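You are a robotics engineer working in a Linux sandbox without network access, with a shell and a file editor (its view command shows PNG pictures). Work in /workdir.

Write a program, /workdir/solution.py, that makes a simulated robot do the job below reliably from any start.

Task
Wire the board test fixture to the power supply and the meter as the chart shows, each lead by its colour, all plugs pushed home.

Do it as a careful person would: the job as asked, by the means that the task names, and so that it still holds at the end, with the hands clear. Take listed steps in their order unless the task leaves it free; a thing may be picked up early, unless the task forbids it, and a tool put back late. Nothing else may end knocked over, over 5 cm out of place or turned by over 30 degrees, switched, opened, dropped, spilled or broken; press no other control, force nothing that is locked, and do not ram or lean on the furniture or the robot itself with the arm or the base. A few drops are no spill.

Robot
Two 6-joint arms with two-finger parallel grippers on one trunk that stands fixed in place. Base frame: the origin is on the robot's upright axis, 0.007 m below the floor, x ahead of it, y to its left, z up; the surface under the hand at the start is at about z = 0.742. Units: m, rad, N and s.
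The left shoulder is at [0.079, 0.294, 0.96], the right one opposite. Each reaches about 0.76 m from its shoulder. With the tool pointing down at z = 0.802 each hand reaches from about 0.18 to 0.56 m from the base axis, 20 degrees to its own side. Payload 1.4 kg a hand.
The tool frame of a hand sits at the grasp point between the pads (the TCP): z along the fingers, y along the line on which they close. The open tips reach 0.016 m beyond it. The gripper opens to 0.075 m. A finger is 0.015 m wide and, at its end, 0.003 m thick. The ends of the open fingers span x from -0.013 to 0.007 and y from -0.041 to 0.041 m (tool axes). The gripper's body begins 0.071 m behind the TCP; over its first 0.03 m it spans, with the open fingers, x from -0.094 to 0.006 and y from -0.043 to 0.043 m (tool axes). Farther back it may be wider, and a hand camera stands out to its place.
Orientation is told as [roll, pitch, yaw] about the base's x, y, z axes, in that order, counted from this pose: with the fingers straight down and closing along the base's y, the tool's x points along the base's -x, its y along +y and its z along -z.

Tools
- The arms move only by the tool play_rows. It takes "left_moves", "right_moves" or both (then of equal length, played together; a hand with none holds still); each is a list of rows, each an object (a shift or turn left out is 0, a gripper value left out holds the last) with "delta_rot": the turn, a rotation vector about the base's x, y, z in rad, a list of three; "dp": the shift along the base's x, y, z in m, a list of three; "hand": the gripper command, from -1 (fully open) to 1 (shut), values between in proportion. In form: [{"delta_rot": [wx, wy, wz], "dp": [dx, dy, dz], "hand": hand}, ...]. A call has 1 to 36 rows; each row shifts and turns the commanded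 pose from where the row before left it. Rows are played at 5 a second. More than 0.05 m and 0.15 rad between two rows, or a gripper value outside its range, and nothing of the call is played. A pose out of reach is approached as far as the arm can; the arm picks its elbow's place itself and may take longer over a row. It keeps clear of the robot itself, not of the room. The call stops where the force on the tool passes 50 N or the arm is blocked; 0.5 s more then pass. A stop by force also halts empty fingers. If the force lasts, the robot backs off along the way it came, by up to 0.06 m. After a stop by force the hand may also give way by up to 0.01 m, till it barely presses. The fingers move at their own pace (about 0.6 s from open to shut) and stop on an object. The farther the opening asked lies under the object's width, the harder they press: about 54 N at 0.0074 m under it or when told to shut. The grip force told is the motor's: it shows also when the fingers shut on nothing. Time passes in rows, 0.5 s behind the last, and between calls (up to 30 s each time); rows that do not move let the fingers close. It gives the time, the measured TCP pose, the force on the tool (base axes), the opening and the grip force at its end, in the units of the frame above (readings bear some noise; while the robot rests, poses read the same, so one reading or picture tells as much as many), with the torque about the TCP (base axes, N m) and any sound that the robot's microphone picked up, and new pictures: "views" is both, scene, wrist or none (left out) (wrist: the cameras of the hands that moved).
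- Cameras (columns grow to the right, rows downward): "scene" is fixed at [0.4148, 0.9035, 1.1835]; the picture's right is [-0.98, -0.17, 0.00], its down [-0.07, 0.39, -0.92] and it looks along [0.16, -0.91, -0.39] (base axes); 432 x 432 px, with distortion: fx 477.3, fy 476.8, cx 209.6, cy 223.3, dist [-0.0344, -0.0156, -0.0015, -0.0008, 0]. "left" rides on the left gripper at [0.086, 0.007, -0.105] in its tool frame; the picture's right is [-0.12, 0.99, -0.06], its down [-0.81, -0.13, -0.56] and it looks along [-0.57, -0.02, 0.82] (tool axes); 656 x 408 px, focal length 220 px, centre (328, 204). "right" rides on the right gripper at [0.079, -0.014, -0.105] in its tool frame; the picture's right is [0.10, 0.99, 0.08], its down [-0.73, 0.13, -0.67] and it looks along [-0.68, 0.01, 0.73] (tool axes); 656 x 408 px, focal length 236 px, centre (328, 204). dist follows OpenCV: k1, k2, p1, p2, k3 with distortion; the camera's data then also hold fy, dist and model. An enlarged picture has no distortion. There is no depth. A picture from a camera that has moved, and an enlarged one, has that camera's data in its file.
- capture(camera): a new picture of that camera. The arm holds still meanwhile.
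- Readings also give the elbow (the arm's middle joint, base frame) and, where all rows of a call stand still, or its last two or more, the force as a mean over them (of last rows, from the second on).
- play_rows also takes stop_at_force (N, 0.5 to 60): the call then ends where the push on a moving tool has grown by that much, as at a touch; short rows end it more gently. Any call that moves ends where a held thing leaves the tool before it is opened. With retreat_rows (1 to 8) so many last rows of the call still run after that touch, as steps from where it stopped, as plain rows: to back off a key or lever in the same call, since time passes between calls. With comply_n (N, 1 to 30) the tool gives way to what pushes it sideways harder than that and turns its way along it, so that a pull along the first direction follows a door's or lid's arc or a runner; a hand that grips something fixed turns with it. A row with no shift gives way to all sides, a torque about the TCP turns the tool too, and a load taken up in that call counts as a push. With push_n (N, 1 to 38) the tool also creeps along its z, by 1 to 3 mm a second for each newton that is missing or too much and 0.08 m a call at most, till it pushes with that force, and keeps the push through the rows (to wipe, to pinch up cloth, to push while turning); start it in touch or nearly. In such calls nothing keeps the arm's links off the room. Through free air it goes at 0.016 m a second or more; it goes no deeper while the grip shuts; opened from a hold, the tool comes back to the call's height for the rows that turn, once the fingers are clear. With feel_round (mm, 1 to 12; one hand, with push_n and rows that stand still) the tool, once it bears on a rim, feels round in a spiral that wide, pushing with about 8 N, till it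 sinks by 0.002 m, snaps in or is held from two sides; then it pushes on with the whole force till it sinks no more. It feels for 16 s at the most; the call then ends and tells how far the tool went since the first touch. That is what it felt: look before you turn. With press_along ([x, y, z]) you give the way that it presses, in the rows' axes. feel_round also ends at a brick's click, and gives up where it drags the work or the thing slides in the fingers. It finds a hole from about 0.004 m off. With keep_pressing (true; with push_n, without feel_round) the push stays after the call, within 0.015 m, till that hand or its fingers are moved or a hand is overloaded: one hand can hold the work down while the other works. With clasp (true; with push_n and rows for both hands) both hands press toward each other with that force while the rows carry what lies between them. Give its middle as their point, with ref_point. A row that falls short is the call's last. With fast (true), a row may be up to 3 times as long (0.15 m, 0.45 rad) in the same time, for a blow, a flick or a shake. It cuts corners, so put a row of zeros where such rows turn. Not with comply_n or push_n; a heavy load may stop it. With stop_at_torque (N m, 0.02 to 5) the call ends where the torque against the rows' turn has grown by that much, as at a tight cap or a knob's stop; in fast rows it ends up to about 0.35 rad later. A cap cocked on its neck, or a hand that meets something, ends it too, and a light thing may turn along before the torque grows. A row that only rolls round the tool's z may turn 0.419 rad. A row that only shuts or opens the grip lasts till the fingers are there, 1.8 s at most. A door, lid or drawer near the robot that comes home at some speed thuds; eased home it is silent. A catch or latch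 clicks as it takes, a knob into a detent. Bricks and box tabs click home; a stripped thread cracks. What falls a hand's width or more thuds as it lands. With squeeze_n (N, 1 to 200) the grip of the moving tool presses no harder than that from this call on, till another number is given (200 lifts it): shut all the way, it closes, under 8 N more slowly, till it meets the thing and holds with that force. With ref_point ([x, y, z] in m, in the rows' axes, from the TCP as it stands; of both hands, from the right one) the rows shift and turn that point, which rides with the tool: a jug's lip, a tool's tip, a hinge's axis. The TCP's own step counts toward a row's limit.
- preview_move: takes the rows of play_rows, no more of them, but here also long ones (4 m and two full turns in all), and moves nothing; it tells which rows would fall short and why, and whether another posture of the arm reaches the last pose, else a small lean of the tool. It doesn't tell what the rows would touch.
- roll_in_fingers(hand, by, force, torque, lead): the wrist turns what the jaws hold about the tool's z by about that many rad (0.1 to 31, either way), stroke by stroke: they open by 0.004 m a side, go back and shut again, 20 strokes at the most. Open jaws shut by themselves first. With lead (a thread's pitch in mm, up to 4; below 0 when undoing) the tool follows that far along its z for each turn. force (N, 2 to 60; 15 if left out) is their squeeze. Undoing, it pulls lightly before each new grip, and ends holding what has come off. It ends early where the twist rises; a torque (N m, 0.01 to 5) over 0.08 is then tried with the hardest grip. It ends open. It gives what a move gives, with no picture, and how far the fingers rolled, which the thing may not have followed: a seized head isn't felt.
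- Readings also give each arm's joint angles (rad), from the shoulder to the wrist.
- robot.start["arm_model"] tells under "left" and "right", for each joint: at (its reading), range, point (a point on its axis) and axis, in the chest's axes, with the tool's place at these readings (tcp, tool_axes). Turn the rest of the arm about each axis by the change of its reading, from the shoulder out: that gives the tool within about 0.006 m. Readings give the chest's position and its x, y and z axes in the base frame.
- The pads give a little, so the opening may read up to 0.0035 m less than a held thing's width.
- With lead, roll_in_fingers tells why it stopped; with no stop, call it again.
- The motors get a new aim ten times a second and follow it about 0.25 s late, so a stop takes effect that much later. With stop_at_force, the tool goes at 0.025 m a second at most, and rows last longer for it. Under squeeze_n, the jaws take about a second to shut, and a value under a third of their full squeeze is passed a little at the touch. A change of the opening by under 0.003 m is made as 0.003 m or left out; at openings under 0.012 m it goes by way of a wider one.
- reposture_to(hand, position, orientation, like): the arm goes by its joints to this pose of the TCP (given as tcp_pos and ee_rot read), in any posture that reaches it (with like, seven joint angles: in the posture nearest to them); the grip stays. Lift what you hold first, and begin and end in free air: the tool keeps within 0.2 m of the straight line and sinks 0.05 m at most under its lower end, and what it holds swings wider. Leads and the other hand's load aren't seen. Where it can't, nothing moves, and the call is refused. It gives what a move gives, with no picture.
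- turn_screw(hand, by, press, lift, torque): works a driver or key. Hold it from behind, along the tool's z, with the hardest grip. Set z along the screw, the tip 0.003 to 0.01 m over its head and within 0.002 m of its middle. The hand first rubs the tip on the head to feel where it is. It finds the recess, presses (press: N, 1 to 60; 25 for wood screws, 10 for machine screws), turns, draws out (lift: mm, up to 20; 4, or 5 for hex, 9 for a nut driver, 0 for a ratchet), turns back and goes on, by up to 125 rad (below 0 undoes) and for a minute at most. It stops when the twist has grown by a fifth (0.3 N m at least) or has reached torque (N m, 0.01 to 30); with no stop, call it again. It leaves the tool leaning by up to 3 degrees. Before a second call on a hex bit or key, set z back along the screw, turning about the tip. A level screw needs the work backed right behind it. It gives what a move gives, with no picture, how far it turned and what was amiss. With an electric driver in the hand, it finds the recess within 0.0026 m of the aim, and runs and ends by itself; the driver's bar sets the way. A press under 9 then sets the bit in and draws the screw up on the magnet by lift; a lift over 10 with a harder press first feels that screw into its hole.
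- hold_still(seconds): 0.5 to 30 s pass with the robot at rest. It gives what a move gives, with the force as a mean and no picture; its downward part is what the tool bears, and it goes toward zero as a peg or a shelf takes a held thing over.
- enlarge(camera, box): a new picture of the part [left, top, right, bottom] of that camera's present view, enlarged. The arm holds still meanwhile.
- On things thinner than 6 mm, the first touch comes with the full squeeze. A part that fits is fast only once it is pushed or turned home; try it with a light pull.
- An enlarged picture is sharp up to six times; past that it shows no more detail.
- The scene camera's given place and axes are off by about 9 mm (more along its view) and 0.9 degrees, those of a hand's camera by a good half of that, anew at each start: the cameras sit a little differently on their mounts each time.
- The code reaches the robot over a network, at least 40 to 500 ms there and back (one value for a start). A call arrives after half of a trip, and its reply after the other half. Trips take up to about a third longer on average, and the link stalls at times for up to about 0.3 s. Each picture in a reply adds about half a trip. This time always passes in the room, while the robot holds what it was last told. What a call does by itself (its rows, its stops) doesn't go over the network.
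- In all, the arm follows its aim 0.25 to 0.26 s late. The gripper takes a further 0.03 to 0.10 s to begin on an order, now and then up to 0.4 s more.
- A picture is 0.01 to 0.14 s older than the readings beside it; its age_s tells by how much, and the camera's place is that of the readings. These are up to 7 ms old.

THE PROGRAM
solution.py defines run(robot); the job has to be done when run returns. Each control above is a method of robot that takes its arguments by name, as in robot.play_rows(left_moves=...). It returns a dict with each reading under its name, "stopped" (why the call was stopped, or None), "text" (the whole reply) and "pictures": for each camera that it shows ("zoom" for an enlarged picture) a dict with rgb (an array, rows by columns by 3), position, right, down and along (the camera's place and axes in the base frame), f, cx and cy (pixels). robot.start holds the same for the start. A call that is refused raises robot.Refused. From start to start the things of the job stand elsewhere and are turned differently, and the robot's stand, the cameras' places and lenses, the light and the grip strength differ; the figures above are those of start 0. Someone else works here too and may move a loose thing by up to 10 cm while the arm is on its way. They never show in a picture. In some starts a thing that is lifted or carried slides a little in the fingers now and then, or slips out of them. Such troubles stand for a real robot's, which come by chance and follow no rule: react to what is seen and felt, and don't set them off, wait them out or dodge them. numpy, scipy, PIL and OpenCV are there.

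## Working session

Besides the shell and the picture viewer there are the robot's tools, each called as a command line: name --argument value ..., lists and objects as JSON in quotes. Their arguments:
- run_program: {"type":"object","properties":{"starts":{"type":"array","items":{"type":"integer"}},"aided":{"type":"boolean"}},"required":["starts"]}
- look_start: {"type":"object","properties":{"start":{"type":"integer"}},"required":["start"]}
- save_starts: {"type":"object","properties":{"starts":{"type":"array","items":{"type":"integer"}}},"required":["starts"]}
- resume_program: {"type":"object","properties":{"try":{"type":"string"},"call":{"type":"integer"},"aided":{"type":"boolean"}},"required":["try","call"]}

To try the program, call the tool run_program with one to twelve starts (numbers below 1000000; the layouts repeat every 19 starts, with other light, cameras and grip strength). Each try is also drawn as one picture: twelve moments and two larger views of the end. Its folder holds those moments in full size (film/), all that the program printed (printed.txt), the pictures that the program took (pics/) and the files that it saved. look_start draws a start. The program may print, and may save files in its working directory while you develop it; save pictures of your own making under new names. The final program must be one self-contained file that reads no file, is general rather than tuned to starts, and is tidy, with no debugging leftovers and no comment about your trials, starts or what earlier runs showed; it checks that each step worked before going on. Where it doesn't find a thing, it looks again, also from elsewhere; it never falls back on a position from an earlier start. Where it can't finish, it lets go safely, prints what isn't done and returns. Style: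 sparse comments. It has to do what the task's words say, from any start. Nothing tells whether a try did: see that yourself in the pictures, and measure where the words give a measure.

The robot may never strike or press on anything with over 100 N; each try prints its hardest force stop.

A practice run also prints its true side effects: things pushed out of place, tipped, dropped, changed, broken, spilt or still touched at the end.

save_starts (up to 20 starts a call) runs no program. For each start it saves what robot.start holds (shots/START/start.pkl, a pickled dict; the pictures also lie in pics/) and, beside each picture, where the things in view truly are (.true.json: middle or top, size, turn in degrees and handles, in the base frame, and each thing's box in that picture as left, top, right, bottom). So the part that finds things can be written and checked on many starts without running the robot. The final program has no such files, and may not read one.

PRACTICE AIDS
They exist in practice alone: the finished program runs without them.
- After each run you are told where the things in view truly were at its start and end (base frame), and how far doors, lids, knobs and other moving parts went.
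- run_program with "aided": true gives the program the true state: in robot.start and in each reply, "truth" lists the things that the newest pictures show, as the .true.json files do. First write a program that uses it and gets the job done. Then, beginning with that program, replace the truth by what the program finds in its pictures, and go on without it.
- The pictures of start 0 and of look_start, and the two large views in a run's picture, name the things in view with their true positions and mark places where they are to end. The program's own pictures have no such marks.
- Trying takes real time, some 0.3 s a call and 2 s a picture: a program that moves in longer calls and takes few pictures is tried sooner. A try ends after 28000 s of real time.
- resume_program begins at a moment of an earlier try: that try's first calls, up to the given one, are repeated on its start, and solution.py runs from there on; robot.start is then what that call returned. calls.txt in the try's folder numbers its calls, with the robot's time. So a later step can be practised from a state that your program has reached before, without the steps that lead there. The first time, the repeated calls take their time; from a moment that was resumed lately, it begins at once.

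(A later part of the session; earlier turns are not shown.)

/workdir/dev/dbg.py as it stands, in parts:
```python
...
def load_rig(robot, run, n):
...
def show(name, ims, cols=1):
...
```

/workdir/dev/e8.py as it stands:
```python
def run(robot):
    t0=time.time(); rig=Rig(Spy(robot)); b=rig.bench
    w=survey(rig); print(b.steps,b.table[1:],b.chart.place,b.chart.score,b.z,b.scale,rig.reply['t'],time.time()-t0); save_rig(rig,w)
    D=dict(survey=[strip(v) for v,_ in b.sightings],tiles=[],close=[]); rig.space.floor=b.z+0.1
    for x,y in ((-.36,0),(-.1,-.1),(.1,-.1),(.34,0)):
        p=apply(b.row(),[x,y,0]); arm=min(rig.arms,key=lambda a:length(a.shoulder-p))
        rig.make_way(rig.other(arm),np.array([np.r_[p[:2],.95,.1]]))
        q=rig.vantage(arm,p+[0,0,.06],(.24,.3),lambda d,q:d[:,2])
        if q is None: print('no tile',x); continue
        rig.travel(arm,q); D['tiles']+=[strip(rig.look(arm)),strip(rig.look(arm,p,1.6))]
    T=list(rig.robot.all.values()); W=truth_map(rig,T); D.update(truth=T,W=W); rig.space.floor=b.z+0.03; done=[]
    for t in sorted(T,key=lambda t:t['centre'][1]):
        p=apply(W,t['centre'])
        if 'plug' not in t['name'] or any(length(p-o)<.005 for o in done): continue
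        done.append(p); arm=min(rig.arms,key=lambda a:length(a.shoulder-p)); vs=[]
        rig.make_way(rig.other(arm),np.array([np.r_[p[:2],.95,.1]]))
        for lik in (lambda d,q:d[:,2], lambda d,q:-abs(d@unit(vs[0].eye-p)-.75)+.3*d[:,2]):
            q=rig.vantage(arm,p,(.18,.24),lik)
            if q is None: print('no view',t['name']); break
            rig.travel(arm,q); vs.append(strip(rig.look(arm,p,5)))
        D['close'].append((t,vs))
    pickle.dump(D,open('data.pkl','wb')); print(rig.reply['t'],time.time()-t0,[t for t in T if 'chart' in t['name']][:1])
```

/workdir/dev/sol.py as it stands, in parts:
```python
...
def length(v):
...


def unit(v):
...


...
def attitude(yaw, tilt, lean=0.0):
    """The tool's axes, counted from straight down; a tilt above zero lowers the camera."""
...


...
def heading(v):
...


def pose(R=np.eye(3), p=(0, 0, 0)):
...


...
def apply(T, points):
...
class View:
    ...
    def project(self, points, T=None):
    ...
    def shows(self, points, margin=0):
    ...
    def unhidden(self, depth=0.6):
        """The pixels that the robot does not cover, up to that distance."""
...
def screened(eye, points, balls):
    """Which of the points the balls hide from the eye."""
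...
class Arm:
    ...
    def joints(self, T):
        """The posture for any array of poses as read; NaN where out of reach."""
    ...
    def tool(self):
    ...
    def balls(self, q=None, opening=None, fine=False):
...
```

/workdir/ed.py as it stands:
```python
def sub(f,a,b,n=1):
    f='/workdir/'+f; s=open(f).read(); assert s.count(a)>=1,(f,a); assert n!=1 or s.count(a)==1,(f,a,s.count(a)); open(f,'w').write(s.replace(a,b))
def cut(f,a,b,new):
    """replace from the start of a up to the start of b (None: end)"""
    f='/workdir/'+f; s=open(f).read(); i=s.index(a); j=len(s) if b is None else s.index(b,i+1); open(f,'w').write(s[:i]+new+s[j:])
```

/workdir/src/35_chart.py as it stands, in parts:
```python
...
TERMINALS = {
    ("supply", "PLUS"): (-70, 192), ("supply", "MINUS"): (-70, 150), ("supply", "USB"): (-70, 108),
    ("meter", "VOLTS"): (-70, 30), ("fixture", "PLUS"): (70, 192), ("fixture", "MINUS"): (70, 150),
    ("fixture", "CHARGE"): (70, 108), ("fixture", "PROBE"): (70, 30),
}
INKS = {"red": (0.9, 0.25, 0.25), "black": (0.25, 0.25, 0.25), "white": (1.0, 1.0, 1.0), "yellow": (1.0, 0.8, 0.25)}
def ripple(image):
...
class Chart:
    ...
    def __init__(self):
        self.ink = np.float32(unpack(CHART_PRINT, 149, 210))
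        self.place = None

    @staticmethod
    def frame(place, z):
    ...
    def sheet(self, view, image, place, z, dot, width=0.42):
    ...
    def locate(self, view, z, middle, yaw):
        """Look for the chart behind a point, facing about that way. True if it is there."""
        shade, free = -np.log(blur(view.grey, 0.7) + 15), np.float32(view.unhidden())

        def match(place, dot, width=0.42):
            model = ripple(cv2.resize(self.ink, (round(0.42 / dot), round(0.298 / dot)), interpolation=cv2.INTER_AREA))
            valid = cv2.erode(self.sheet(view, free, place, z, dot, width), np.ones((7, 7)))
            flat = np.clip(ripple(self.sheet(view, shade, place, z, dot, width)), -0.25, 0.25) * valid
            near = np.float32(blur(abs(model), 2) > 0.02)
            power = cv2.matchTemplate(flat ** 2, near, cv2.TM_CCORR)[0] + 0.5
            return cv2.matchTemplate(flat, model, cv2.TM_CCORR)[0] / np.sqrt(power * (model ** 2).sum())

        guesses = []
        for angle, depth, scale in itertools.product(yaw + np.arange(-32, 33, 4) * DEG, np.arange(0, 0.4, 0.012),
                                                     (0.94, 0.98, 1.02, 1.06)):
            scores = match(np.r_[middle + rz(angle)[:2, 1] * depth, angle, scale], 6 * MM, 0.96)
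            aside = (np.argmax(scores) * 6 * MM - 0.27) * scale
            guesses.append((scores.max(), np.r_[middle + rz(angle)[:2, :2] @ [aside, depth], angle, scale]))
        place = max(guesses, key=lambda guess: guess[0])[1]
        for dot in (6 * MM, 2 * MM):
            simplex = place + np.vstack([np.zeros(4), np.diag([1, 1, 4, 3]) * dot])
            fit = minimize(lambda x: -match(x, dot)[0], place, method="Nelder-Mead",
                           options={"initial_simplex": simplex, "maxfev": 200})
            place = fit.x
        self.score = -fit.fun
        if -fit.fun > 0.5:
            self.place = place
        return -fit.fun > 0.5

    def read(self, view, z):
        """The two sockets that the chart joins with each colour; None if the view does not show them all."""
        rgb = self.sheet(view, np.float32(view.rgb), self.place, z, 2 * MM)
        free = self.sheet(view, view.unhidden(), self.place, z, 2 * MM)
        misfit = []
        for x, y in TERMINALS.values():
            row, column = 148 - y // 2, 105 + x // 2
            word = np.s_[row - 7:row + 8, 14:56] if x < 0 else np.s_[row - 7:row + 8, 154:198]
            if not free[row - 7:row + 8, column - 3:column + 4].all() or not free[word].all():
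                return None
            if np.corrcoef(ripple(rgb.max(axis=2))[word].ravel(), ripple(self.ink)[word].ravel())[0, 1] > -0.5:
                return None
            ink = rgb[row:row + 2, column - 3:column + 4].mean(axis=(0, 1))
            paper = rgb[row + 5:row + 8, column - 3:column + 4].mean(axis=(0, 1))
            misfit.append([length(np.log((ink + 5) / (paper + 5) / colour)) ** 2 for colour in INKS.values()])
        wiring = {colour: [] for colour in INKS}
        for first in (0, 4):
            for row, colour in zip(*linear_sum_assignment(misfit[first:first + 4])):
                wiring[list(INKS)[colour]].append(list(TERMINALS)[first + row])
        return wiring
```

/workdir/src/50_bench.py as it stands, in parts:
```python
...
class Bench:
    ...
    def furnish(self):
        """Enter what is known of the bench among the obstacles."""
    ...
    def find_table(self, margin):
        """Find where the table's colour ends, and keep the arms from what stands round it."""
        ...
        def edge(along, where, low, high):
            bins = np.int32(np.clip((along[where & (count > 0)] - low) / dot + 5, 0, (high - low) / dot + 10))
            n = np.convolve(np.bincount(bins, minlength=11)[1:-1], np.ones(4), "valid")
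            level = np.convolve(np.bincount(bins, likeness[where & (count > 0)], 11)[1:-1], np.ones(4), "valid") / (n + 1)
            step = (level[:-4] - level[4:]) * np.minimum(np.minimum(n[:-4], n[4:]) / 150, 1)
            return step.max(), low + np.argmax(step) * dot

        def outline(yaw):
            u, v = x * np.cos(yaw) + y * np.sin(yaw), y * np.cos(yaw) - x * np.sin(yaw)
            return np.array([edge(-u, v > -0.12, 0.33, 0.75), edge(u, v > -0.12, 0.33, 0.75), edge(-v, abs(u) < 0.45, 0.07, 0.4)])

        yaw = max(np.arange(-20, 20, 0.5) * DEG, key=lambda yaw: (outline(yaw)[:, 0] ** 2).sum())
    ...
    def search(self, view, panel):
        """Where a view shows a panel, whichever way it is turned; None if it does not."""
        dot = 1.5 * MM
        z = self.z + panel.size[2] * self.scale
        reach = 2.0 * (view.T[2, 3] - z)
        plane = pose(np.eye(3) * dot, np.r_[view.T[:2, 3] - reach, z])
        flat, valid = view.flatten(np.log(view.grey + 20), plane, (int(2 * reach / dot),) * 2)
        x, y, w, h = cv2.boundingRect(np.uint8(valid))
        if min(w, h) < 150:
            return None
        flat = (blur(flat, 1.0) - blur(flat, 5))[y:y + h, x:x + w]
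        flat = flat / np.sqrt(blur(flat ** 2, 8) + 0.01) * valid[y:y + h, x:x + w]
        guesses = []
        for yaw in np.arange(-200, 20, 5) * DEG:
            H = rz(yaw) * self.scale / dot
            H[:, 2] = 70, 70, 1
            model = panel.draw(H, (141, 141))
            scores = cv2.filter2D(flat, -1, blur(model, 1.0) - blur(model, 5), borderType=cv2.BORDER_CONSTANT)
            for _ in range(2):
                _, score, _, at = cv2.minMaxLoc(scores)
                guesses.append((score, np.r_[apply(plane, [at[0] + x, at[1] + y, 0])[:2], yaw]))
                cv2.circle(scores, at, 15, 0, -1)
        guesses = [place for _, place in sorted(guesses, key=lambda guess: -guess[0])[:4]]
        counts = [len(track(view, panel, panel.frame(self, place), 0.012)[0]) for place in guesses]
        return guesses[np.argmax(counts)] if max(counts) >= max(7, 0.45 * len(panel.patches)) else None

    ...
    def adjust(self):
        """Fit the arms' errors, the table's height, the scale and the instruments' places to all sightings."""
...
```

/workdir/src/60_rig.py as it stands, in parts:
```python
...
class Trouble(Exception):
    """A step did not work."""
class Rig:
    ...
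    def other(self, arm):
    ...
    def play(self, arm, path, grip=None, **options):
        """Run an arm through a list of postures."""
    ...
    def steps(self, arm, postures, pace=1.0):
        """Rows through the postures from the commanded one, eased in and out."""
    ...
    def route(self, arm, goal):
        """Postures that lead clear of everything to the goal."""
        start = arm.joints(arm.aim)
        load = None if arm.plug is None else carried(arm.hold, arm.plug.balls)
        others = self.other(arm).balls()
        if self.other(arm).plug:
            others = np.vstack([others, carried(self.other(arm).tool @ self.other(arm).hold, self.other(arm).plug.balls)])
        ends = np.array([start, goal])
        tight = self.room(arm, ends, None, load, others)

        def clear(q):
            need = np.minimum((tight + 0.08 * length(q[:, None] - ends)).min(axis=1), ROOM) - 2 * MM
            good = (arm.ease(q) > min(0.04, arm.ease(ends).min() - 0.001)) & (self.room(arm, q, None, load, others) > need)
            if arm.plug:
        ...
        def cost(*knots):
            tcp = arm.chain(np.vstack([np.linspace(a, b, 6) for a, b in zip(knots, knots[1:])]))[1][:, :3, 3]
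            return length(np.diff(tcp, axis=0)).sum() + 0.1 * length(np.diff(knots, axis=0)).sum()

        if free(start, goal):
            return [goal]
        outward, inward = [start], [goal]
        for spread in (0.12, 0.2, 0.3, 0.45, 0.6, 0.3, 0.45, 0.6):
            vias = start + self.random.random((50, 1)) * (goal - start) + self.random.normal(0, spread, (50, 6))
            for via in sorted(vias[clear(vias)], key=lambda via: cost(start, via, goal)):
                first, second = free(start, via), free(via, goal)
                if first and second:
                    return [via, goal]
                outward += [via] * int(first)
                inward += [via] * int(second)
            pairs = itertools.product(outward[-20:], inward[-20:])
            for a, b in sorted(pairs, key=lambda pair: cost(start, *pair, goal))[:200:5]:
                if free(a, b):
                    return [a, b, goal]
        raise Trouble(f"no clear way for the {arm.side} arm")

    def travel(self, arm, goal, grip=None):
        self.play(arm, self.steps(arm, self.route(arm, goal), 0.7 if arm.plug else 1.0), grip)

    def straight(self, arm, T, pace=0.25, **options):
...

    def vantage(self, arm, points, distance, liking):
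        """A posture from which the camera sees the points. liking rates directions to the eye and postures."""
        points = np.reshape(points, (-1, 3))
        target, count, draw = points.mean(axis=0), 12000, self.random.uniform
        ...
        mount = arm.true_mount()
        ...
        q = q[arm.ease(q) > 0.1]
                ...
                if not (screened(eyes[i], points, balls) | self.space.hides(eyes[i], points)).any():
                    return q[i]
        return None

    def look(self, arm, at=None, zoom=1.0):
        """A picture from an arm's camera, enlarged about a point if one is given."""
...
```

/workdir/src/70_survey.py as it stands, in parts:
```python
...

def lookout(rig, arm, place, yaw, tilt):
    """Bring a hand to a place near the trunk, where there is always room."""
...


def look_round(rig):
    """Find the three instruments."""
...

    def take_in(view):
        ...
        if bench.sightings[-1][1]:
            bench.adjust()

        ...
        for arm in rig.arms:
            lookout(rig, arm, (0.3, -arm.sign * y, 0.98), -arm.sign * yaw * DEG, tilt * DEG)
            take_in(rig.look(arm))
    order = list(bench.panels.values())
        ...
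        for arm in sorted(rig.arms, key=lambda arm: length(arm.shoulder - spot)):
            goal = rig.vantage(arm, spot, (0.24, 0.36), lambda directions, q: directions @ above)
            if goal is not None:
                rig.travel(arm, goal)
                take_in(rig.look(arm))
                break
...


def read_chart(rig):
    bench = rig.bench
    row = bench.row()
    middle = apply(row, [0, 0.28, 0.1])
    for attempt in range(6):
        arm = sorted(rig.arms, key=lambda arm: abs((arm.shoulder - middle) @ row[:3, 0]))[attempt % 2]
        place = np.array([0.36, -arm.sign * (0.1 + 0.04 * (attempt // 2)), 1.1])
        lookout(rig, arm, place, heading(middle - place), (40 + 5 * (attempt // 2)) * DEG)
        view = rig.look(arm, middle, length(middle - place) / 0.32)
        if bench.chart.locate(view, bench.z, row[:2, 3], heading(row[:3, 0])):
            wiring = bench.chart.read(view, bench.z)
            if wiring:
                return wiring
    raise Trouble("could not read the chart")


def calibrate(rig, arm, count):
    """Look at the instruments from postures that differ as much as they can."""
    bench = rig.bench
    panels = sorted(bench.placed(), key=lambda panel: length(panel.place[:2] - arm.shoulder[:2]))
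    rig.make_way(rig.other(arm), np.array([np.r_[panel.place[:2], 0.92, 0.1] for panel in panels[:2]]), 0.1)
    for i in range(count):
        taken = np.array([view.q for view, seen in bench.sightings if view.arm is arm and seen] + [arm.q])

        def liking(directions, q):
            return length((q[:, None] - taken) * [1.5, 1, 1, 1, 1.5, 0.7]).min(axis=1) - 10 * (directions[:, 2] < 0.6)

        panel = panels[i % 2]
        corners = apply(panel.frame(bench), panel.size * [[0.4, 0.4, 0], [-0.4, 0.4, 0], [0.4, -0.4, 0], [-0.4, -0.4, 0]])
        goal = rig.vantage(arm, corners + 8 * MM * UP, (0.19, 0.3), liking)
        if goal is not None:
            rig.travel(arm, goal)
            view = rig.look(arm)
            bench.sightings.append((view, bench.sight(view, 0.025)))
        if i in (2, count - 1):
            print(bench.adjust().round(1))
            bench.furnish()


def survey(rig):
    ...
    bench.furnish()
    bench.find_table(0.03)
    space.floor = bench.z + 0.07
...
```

View /workdir/v/a.png

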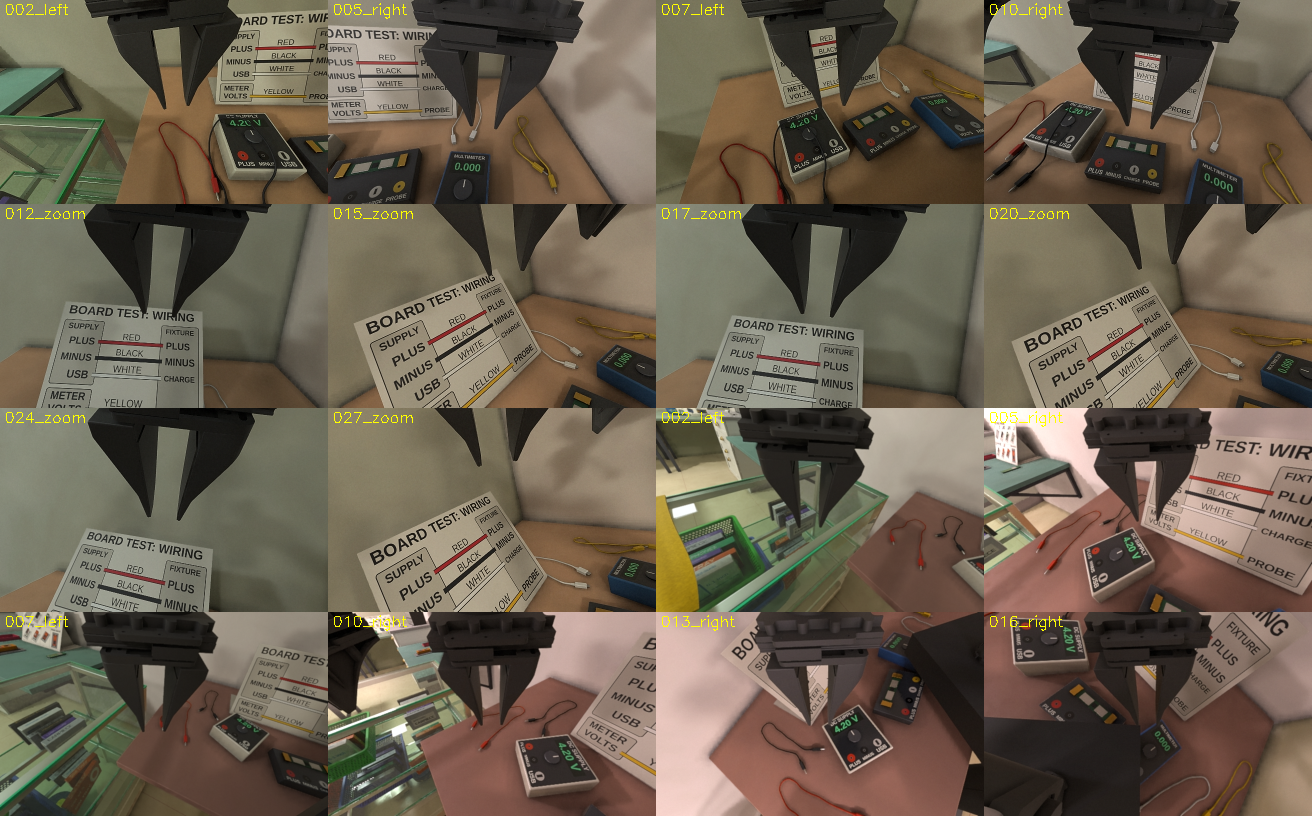

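```bash
cd /workdir && python3 - <<'P'
from ed import *
cut('src/35_chart.py','    def read(self',None,'''    def read(self, view, z):
        """Note the colour of the line at each socket that the view shows together with its name."""
        rgb = self.sheet(view, np.float32(view.rgb), self.place, z, 2 * MM)
        free = self.sheet(view, view.unhidden(), self.place, z, 2 * MM)
        for socket, (x, y) in TERMINALS.items():
            row, column = 148 - y // 2, 105 + x // 2
            word = np.s_[row - 7:row + 8, 14:56] if x < 0 else np.s_[row - 7:row + 8, 154:198]
            if not free[row - 7:row + 8, column - 3:column + 4].all() or free[word].mean() < 0.8:
                continue
            if np.corrcoef(ripple(rgb.max(axis=2))[word].ravel(), ripple(self.ink)[word].ravel())[0, 1] < -0.5:
                ink = rgb[row:row + 2, column - 3:column + 4].mean(axis=(0, 1))
                paper = rgb[row + 5:row + 8, column - 3:column + 4].mean(axis=(0, 1))
                self.lines[socket] = (ink + 5) / (paper + 5)

    def wiring(self):
        """The two sockets that the chart joins with each colour."""
        wiring = {colour: [] for colour in INKS}
        for sockets in (list(TERMINALS)[:4], list(TERMINALS)[4:]):
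            misfit = [length(np.log(self.lines[socket] / list(INKS.values()))) ** 2 for socket in sockets]
            for row, colour in zip(*linear_sum_assignment(misfit)):
                wiring[list(INKS)[colour]].append(sockets[row])
        return wiring
''')
sub('src/35_chart.py',"        self.place = None\n","        self.place = None\n        self.lines = {}\n")
cut('src/35_chart.py',"        guesses = []\n","        for dot in (6","""        def search():
            for angle, depth, scale in itertools.product(yaw + np.arange(-32, 33, 4) * DEG, np.arange(0.05, 0.36, 0.012),
                                                         (0.95, 1.0, 1.05, 1.1)):
                scores = match(np.r_[middle + rz(angle)[:2, 1] * depth, angle, scale], 6 * MM, 0.84)
                aside = (np.argmax(scores) * 6 * MM - 0.21) * scale
                yield scores.max(), np.r_[middle + rz(angle)[:2, :2] @ [aside, depth], angle, scale]

        place = max(search(), key=lambda guess: guess[0])[1] if self.place is None else self.place
""")
cut('src/70_survey.py','def read_chart','def calibrate','''def read_chart(rig):
    bench, chart = rig.bench, rig.bench.chart
    row = bench.row()

    def unread():
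        """The chart's frame, and points at the sockets whose lines are still to be read."""
        guess = np.r_[apply(row, [0, 0.2, 0])[:2], heading(row[:3, 0]), 1]
        frame = chart.frame(guess if chart.place is None else chart.place, bench.z)
        ends = [(x * k, y, 25) for socket, (x, y) in TERMINALS.items() if socket not in chart.lines for k in (0.8, 2.6)]
        return frame, apply(frame, np.reshape(ends, (-1, 3)) * MM)

    def worth(view):
        points = unread()[1]
        sharp = length(points - view.eye) / view.f < 3.2 * MM
        return (view.shows(points) & sharp & ~screened(view.eye, points, view.balls)).sum()

    views = [view for view, _ in bench.sightings]
    for attempt in range(16):
        frame, points = unread()
        view = max(views, key=worth, default=None)
        if view and worth(view) >= (8 if chart.place is None else 2):
            views.remove(view)
        else:
            points = points[:8] if attempt % 4 > 1 else points
            arm = sorted(rig.arms, key=lambda arm: length(arm.shoulder - points.mean(axis=0)))[attempt % 2]
            facing = unit(frame[:3, 2] + rig.random.normal(0, 0.03 * attempt, 3))
            if not rig.face(arm, points, (0.3, 0.75), lambda directions, q: directions @ facing):
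                continue
            middle = apply(frame, [0, 0.13, 0])
            view = rig.look(arm, middle, length(middle - arm.tool[:3, 3]) / 0.3)
        if chart.locate(view, bench.z, row[:2, 3], heading(row[:3, 0])):
            chart.read(view, bench.z)
            bench.furnish()
        if len(chart.lines) == len(TERMINALS):
            return chart.wiring()
    raise Trouble("could not read the chart")


''')
cut('src/70_survey.py','def lookout','def look_round','')
sub('src/70_survey.py',"""            lookout(rig, arm, (0.3, -arm.sign * y, 0.98), -arm.sign * yaw * DEG, tilt * DEG)
""","""            goal = arm.joints(pose(attitude(-arm.sign * yaw * DEG, tilt * DEG), (0.3, -arm.sign * y, 0.98)))
            rig.travel(arm, goal, 0.02)
""")
sub('src/70_survey.py',"""            goal = rig.vantage(arm, spot, (0.24, 0.36), lambda directions, q: directions @ above)
            if goal is not None:
                rig.travel(arm, goal)
""","""            if rig.face(arm, spot, (0.24, 0.36), lambda directions, q: directions @ above):
""")
sub('src/70_survey.py',"""        goal = rig.vantage(arm, corners + 8 * MM * UP, (0.19, 0.3), liking)
        if goal is not None:
            rig.travel(arm, goal)
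""","""        if rig.face(arm, corners + 8 * MM * UP, (0.19, 0.3), liking):
""")
sub('src/70_survey.py',"    bench.furnish()\n    bench.find_table(0.03)","    bench.find_table(0.03)")
sub('src/60_rig.py','''    def vantage(self, arm, points, distance, liking):
        """A posture from which the camera sees the points. liking rates directions to the eye and postures."""''','''    def face(self, arm, points, distance, liking):
        """Go where the camera sees the points; False if it can't. liking rates directions to the eye and postures."""''')
sub('src/60_rig.py','''                    return q[i]
        return None
''','''                    way = self.route(arm, q[i])
                    if way:
                        self.play(arm, self.steps(arm, way))
                        return True
                    tries -= 1
                    if not tries:
                        return False
        return False
''')
sub('src/60_rig.py',"        others = self.other(arm).balls()\n        for batch","        others, tries = self.other(arm).balls(), 4\n        for batch")
sub('src/60_rig.py','''        raise Trouble(f"no clear way for the {arm.side} arm")

    def travel(self, arm, goal, grip=None):
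        self.play(arm, self.steps(arm, self.route(arm, goal), 0.7 if arm.plug else 1.0), grip)
''','''        return None

    def travel(self, arm, goal, grip=None):
        way = self.route(arm, goal) if np.isfinite(goal).all() else None
        if not way:
            raise Trouble(f"no clear way for the {arm.side} arm")
        self.play(arm, self.steps(arm, way, 0.7 if arm.plug else 1.0), grip)
''')
sub('src/60_rig.py','"""Postures that lead clear of everything to the goal."""','"""Postures that lead clear of everything to the goal, or None."""')
sub('src/60_rig.py','''            vias = start + self.random.random((50, 1)) * (goal - start) + self.random.normal(0, spread, (50, 6))
''','''            shares = np.clip(self.random.uniform(-0.2, 1.2, (50, 1)), 0, 1)
            vias = start + shares * (goal - start) + self.random.normal(0, spread, (50, 6))
''')
sub('src/50_bench.py','''            return step.max(), low + np.argmax(step) * dot
''','''            return step.max(), low + np.argmax(step) * dot
''')
sub('src/50_bench.py','''            return np.array([edge(-u, v > -0.12, 0.33, 0.75), edge(u, v > -0.12, 0.33, 0.75), edge(-v, abs(u) < 0.45, 0.07, 0.4)])
''','''            sides = [edge(side * u, v > -0.15, 0.38, 0.62) for side in (-1, 1)]
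            return np.array(sides + [edge(-v, abs(u) < 0.45, 0.07, 0.4)])
''')
sub('dev/e8.py','''        q=rig.vantage(arm,p+[0,0,.06],(.24,.3),lambda d,q:d[:,2])
        if q is None: print('no tile',x); continue
        rig.travel(arm,q); D''','''        if not rig.face(arm,p+[0,0,.06],(.24,.3),lambda d,q:d[:,2]): print('no tile',x); continue
        D''')
sub('dev/e8.py','''            q=rig.vantage(arm,p,(.18,.24),lik)
            if q is None: print('no view',t['name']); break
            rig.travel(arm,q); vs''','''            if not rig.face(arm,p,(.18,.24),lik): print('no view',t['name']); break
            vs''')
sub('dev/e8.py',"D=dict(","D=dict(like=b.likeness,")
sub('dev/e8.py',",[t for t in T if 'chart' in t['name']][:1]","")
sub('src/70_survey.py',"print(bench.adjust().round(1))","bench.adjust()")
P
./exp.sh e8.py
```

```text
(no output)
```

run_program --starts '[21,30,33,22,25,36]' --aided true

```text
start 21: the program ran to its end; ended at 156 s after 90 calls; force stops 0; side effects: none; picture: runs/021_start21/film.png
truly, at the start (base frame, m): red test lead middle [0.393, 0.287, 0.729]; red plug middle [0.303, 0.216, 0.732], turned 92.0 degrees; red plug middle [0.242, 0.277, 0.732], turned 96.0 degrees; black test lead middle [0.369, 0.162, 0.766]; black plug middle [0.254, 0.135, 0.732], turned 79.0 degrees; black plug middle [0.258, 0.202, 0.732], turned 84.0 degrees; white test lead middle [0.596, -0.274, 0.729]; white plug middle [0.476, -0.284, 0.731], turned 67.0 degrees; white plug middle [0.468, -0.226, 0.731], turned 101.0 degrees; yellow test lead middle [0.456, -0.439, 0.731]; yellow plug middle [0.357, -0.443, 0.732], turned 131.0 degrees; yellow plug middle [0.322, -0.462, 0.732], turned 82.0 degrees; bench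 meter middle [0.318, -0.261, 0.75], turned -101.0 degrees; bench power supply middle [0.397, 0.119, 0.754], turned -88.0 degrees; board test fixture middle [0.365, -0.07, 0.745], turned -84.0 degrees; wiring chart middle [0.647, -0.037, 0.85], turned -91.0 degrees
truly, at the end (base frame, m): red test lead middle [0.393, 0.287, 0.729]; red plug middle [0.303, 0.216, 0.732], turned 92.0 degrees; red plug middle [0.242, 0.277, 0.732], turned 96.0 degrees; black test lead middle [0.369, 0.162, 0.766]; black plug middle [0.254, 0.135, 0.732], turned 79.0 degrees; black plug middle [0.258, 0.202, 0.732], turned 84.0 degrees; white test lead middle [0.596, -0.274, 0.729]; white plug middle [0.476, -0.284, 0.731], turned 67.0 degrees; white plug middle [0.468, -0.226, 0.731], turned 101.0 degrees; yellow test lead middle [0.456, -0.439, 0.731]; yellow plug middle [0.357, -0.443, 0.732], turned 131.0 degrees; bench meter middle [0.318, -0.261, 0.75], turned -101.0 degrees; bench power supply middle [0.397, 0.119, 0.754], turned -88.0 degrees; board test fixture middle [0.365, -0.07, 0.745], turned -84.0 degrees; wiring chart middle [0.647, -0.037, 0.85], turned -91.0 degrees
[0.6114 0.7262 0.6262] (array([-0.488, -0.214]), array([0.508, 0.35 ])) [ 0.5585 -0.0393 -1.5716  0.917 ] 0.7586951851844788 0.7272312698323437 1.0143530603482294 100.2 98.7062976360321
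saved at 44
155.7 148.58424615859985

start 30: the program ran to its end; ended at 237 s after 94 calls; force stops 0; side effects: none; picture: runs/021_start30/film.png
truly, at the start (base frame, m): red test lead middle [0.56, -0.085, 0.729]; red plug middle [0.421, -0.039, 0.732], turned 63.0 degrees; red plug middle [0.502, 0.018, 0.732], turned 82.0 degrees; black test lead middle [0.62, -0.285, 0.729]; black plug middle [0.553, -0.185, 0.732], turned 20.0 degrees; yellow test lead middle [0.025, -0.756, 0.729]; board test fixture middle [0.21, -0.325, 0.744], turned -129.0 degrees; wiring chart middle [0.427, -0.522, 0.859], turned -135.0 degrees; bench meter middle [0.123, -0.478, 0.749], turned -145.0 degrees; bench power supply middle [0.382, -0.227, 0.753], turned -164.0 degrees
truly, at the end (base frame, m): red test lead middle [0.56, -0.085, 0.729]; red plug middle [0.421, -0.039, 0.732], turned 63.0 degrees; red plug middle [0.502, 0.018, 0.732], turned 82.0 degrees; black test lead middle [0.62, -0.285, 0.729]; black plug middle [0.499, -0.224, 0.732], turned 80.0 degrees; black plug middle [0.553, -0.185, 0.732], turned 20.0 degrees; bench power supply middle [0.382, -0.227, 0.753], turned -164.0 degrees; board test fixture middle [0.21, -0.325, 0.744], turned -129.0 degrees; earpiece pack middle [0.619, 0.361, 0.629], turned -44.0 degrees
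[0.6122 0.1974 0.2541] (array([-0.496, -0.234]), array([0.45, 0.35])) [ 0.3759 -0.464  -2.3257  1.0262] 0.7907082438468933 0.7286374130827118 0.9714045144966628 148.6 142.1040711402893
saved at 52
no tile 0.1
236.1 206.36502766609192

start 33: the program ran to its end; ended at 215 s after 92 calls; force stops 0; side effects: none; picture: runs/021_start33/film.png
truly, at the start (base frame, m): red test lead middle [0.608, 0.339, 0.745]; red plug middle [0.482, 0.375, 0.747], turned 65.0 degrees; red plug middle [0.5, 0.415, 0.747], turned 65.0 degrees; black test lead middle [0.594, 0.307, 0.748]; black plug middle [0.457, 0.284, 0.748], turned 60.0 degrees; black plug middle [0.51, 0.283, 0.748], turned 156.0 degrees; white test lead middle [0.529, -0.316, 0.744]; white plug middle [0.397, -0.281, 0.746], turned 45.0 degrees; white plug middle [0.461, -0.224, 0.746], turned 101.0 degrees; yellow test lead middle [0.638, -0.471, 0.746]; yellow plug middle [0.549, -0.419, 0.747], turned 26.0 degrees; yellow plug middle [0.507, -0.462, 0.748], turned 110.0 degrees; board test fixture middle [0.529, 0.001, 0.76], turned -79.0 degrees; bench meter middle [0.583, -0.169, 0.765], turned -63.0 degrees; bench power supply middle [0.535, 0.189, 0.768], turned -92.0 degrees; earpiece pack middle [0.296, 0.761, 0.645], turned -3.0 degrees
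truly, at the end (base frame, m): red test lead middle [0.608, 0.339, 0.745]; red plug middle [0.482, 0.375, 0.747], turned 65.0 degrees; red plug middle [0.5, 0.415, 0.747], turned 65.0 degrees; black test lead middle [0.594, 0.307, 0.748]; black plug middle [0.457, 0.284, 0.748], turned 60.0 degrees; black plug middle [0.51, 0.283, 0.748], turned 156.0 degrees; white test lead middle [0.529, -0.316, 0.744]; white plug middle [0.461, -0.224, 0.746], turned 101.0 degrees; yellow test lead middle [0.638, -0.471, 0.746]; yellow plug middle [0.549, -0.419, 0.747], turned 26.0 degrees; yellow plug middle [0.507, -0.462, 0.748], turned 110.0 degrees; bench meter middle [0.583, -0.169, 0.765], turned -63.0 degrees; board test fixture middle [0.529, 0.001, 0.76], turned -79.0 degrees; bench power supply middle [0.535, 0.189, 0.768], turned -92.0 degrees; earpiece pack middle [0.296, 0.761, 0.645], turned -3.0 degrees; lens guard pack middle [0.368, 0.798, 0.64], turned -5.0 degrees
[0.5619 0.3017 0.2581] (array([-0.488, -0.238]), array([0.508, 0.35 ])) [ 0.7461 -0.0418 -1.413   0.9969] 0.6711577773094177 0.739728545071509 0.9761948883937853 131.2 118.94820237159729
saved at 46
214.4 180.0650327205658

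start 22: the program ran to its end; ended at 192 s after 90 calls; force stops 0; side effects: none; picture: runs/021_start22/film.png
truly, at the start (base frame, m): red test lead middle [0.5, 0.349, 0.743]; red plug middle [0.377, 0.301, 0.746], turned 69.0 degrees; red plug middle [0.393, 0.342, 0.746], turned 69.0 degrees; black test lead middle [0.684, 0.317, 0.743]; black plug middle [0.528, 0.28, 0.746], turned 88.0 degrees; black plug middle [0.591, 0.342, 0.746], turned 105.0 degrees; white test lead middle [0.464, -0.246, 0.765]; white plug middle [0.371, -0.329, 0.745], turned 119.0 degrees; white plug middle [0.351, -0.29, 0.744], turned 119.0 degrees; yellow test lead middle [0.568, -0.318, 0.743]; yellow plug middle [0.498, -0.437, 0.746], turned 157.0 degrees; yellow plug middle [0.443, -0.36, 0.746], turned 126.0 degrees; bench meter middle [0.537, -0.18, 0.763], turned -83.0 degrees; bench power supply middle [0.543, 0.182, 0.767], turned -88.0 degrees; board test fixture middle [0.513, -0.011, 0.759], turned -97.0 degrees
truly, at the end (base frame, m): red test lead middle [0.5, 0.349, 0.743]; red plug middle [0.377, 0.301, 0.746], turned 69.0 degrees; red plug middle [0.393, 0.342, 0.746], turned 69.0 degrees; black test lead middle [0.684, 0.317, 0.743]; black plug middle [0.528, 0.28, 0.746], turned 88.0 degrees; black plug middle [0.591, 0.342, 0.746], turned 105.0 degrees; white test lead middle [0.464, -0.246, 0.765]; white plug middle [0.371, -0.329, 0.745], turned 119.0 degrees; white plug middle [0.351, -0.29, 0.744], turned 119.0 degrees; yellow test lead middle [0.568, -0.318, 0.743]; yellow plug middle [0.498, -0.437, 0.746], turned 157.0 degrees; yellow plug middle [0.443, -0.36, 0.746], turned 126.0 degrees; bench power supply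 middle [0.543, 0.182, 0.767], turned -88.0 degrees; bench meter middle [0.537, -0.18, 0.763], turned -83.0 degrees; board test fixture middle [0.513, -0.011, 0.759], turned -97.0 degrees; wiring chart middle [0.742, 0.052, 0.87], turned -89.0 degrees
[0.5148 0.4524 0.4065] (array([-0.5  , -0.262]), array([0.504, 0.35 ])) [ 0.6502  0.0528 -1.5586  0.9979] 0.8613829612731934 0.7401095585088582 1.0030667169261824 117.5 104.24896264076233
saved at 44
191.2 158.66051626205444

start 25: the program ran to its end; ended at 180 s after 91 calls; force stops 0; side effects: none; picture: runs/021_start25/film.png
truly, at the start (base frame, m): red test lead middle [0.368, 0.333, 0.729]; red plug middle [0.237, 0.325, 0.732], turned 95.0 degrees; red plug middle [0.239, 0.348, 0.732], turned 88.0 degrees; black test lead middle [0.346, 0.228, 0.729]; black plug middle [0.214, 0.266, 0.732], turned 32.0 degrees; black plug middle [0.246, 0.251, 0.732], turned 60.0 degrees; white test lead middle [0.349, -0.354, 0.731]; white plug middle [0.26, -0.316, 0.731], turned 111.0 degrees; yellow test lead middle [0.426, -0.405, 0.73]; yellow plug middle [0.275, -0.385, 0.732], turned 32.0 degrees; yellow plug middle [0.373, -0.338, 0.732], turned 72.0 degrees; bench meter middle [0.363, -0.208, 0.75], turned -82.0 degrees; bench power supply middle [0.379, 0.127, 0.754], turned -91.0 degrees; board test fixture middle [0.339, -0.053, 0.745], turned -88.0 degrees; wiring chart middle [0.668, 0.008, 0.866], turned -85.0 degrees
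truly, at the end (base frame, m): red test lead middle [0.368, 0.333, 0.729]; red plug middle [0.237, 0.325, 0.732], turned 95.0 degrees; red plug middle [0.239, 0.348, 0.732], turned 88.0 degrees; black test lead middle [0.346, 0.228, 0.729]; black plug middle [0.214, 0.266, 0.732], turned 32.0 degrees; black plug middle [0.246, 0.251, 0.732], turned 60.0 degrees; white test lead middle [0.349, -0.354, 0.731]; white plug middle [0.202, -0.382, 0.731], turned 120.0 degrees; white plug middle [0.26, -0.316, 0.731], turned 111.0 degrees; yellow test lead middle [0.426, -0.405, 0.73]; yellow plug middle [0.275, -0.385, 0.732], turned 32.0 degrees; yellow plug middle [0.373, -0.338, 0.732], turned 72.0 degrees; bench meter middle [0.363, -0.208, 0.75], turned -82.0 degrees; bench power supply middle [0.379, 0.127, 0.754], turned -91.0 degrees; board test fixture middle [0.339, -0.053, 0.745], turned -88.0 degrees
[0.5719 0.7349 0.3644] (array([-0.492, -0.222]), array([0.508, 0.35 ])) [ 0.5667 -0.005  -1.4865  1.0528] 0.675390899181366 0.7244973811390223 1.0117861169072389 117.8 114.63315200805664
saved at 46
179.9 163.48579382896423

start 36: the program ran to its end; ended at 177 s after 90 calls; force stops 0; side effects: none; picture: runs/021_start36/film.png
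truly, at the start (base frame, m): red test lead middle [0.302, 0.503, 0.734]; red plug middle [0.234, 0.516, 0.735], turned 39.0 degrees; black test lead middle [0.555, 0.345, 0.732]; black plug middle [0.423, 0.36, 0.735], turned 80.0 degrees; black plug middle [0.445, 0.429, 0.735], turned 57.0 degrees; white test lead middle [0.315, -0.275, 0.732]; white plug middle [0.209, -0.216, 0.733], turned 57.0 degrees; yellow test lead middle [0.514, -0.403, 0.733]; yellow plug middle [0.384, -0.368, 0.735], turned 84.0 degrees; yellow plug middle [0.42, -0.348, 0.735], turned 25.0 degrees; bench meter middle [0.333, -0.117, 0.753], turned -84.0 degrees; board test fixture middle [0.311, 0.052, 0.748], turned -89.0 degrees; bench power supply middle [0.378, 0.252, 0.757], turned -90.0 degrees; wiring chart middle [0.578, 0.069, 0.855], turned -90.0 degrees
truly, at the end (base frame, m): red test lead middle [0.302, 0.503, 0.734]; red plug middle [0.234, 0.516, 0.735], turned 39.0 degrees; black test lead middle [0.555, 0.345, 0.732]; black plug middle [0.423, 0.36, 0.735], turned 80.0 degrees; white test lead middle [0.315, -0.275, 0.732]; white plug middle [0.183, -0.252, 0.734], turned 57.0 degrees; white plug middle [0.209, -0.216, 0.733], turned 57.0 degrees; yellow test lead middle [0.514, -0.403, 0.733]; yellow plug middle [0.384, -0.368, 0.735], turned 84.0 degrees; yellow plug middle [0.42, -0.348, 0.735], turned 25.0 degrees; bench meter middle [0.333, -0.117, 0.753], turned -84.0 degrees; board test fixture middle [0.311, 0.052, 0.748], turned -89.0 degrees; bench power supply middle [0.378, 0.252, 0.757], turned -90.0 degrees; wiring chart middle [0.578, 0.069, 0.855], turned -90.0 degrees
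[0.3858 0.6354 0.0953] (array([-0.492, -0.1  ]), array([0.512, 0.35 ])) [ 0.4894  0.059  -1.5789  0.9465] 0.8356073498725891 0.7276168836227545 1.0413945101449877 114.3 106.36157298088074
saved at 44
176.4 159.11271405220032
```

```bash
cd /workdir/dev && cat >> dbg.py <<'P'
import glob
def datas():
    for f in sorted(glob.glob('/workdir/runs/*/data.pkl')): yield f.split('/')[-2], pickle.load(open(f, 'rb'))
def rig_of(run): return load_rig(None, run, int(glob.glob(f'/workdir/runs/{run}/rig*.pkl')[0].split('rig')[-1][:-4]))[0]
P
python3 - <<'P'
from dbg import *
ims=[];cl=[]
for n,D in datas():
    if n[-2:] in('19','21','33','36'): ims+=[cv2.resize(v.rgb[::-1,::-1],None,fx=.5,fy=.5,interpolation=cv2.INTER_AREA) for v in D['tiles'][0::2]]
    if n[-2:] in('19','21','33','36','25'):
        for t,vs in D['close']:
            v=vs[0]; u=v.project(apply(D['W'],t['centre'])); cl.append(cv2.resize(cv2.getRectSubPix(v.rgb,(320,320),tuple(u)),(160,160),interpolation=cv2.INTER_AREA))
        while len(cl)%8: cl.append(cl[0]*0)
show('a',ims,4);show('b',cl,8)
P
```

```text
(no output)
```

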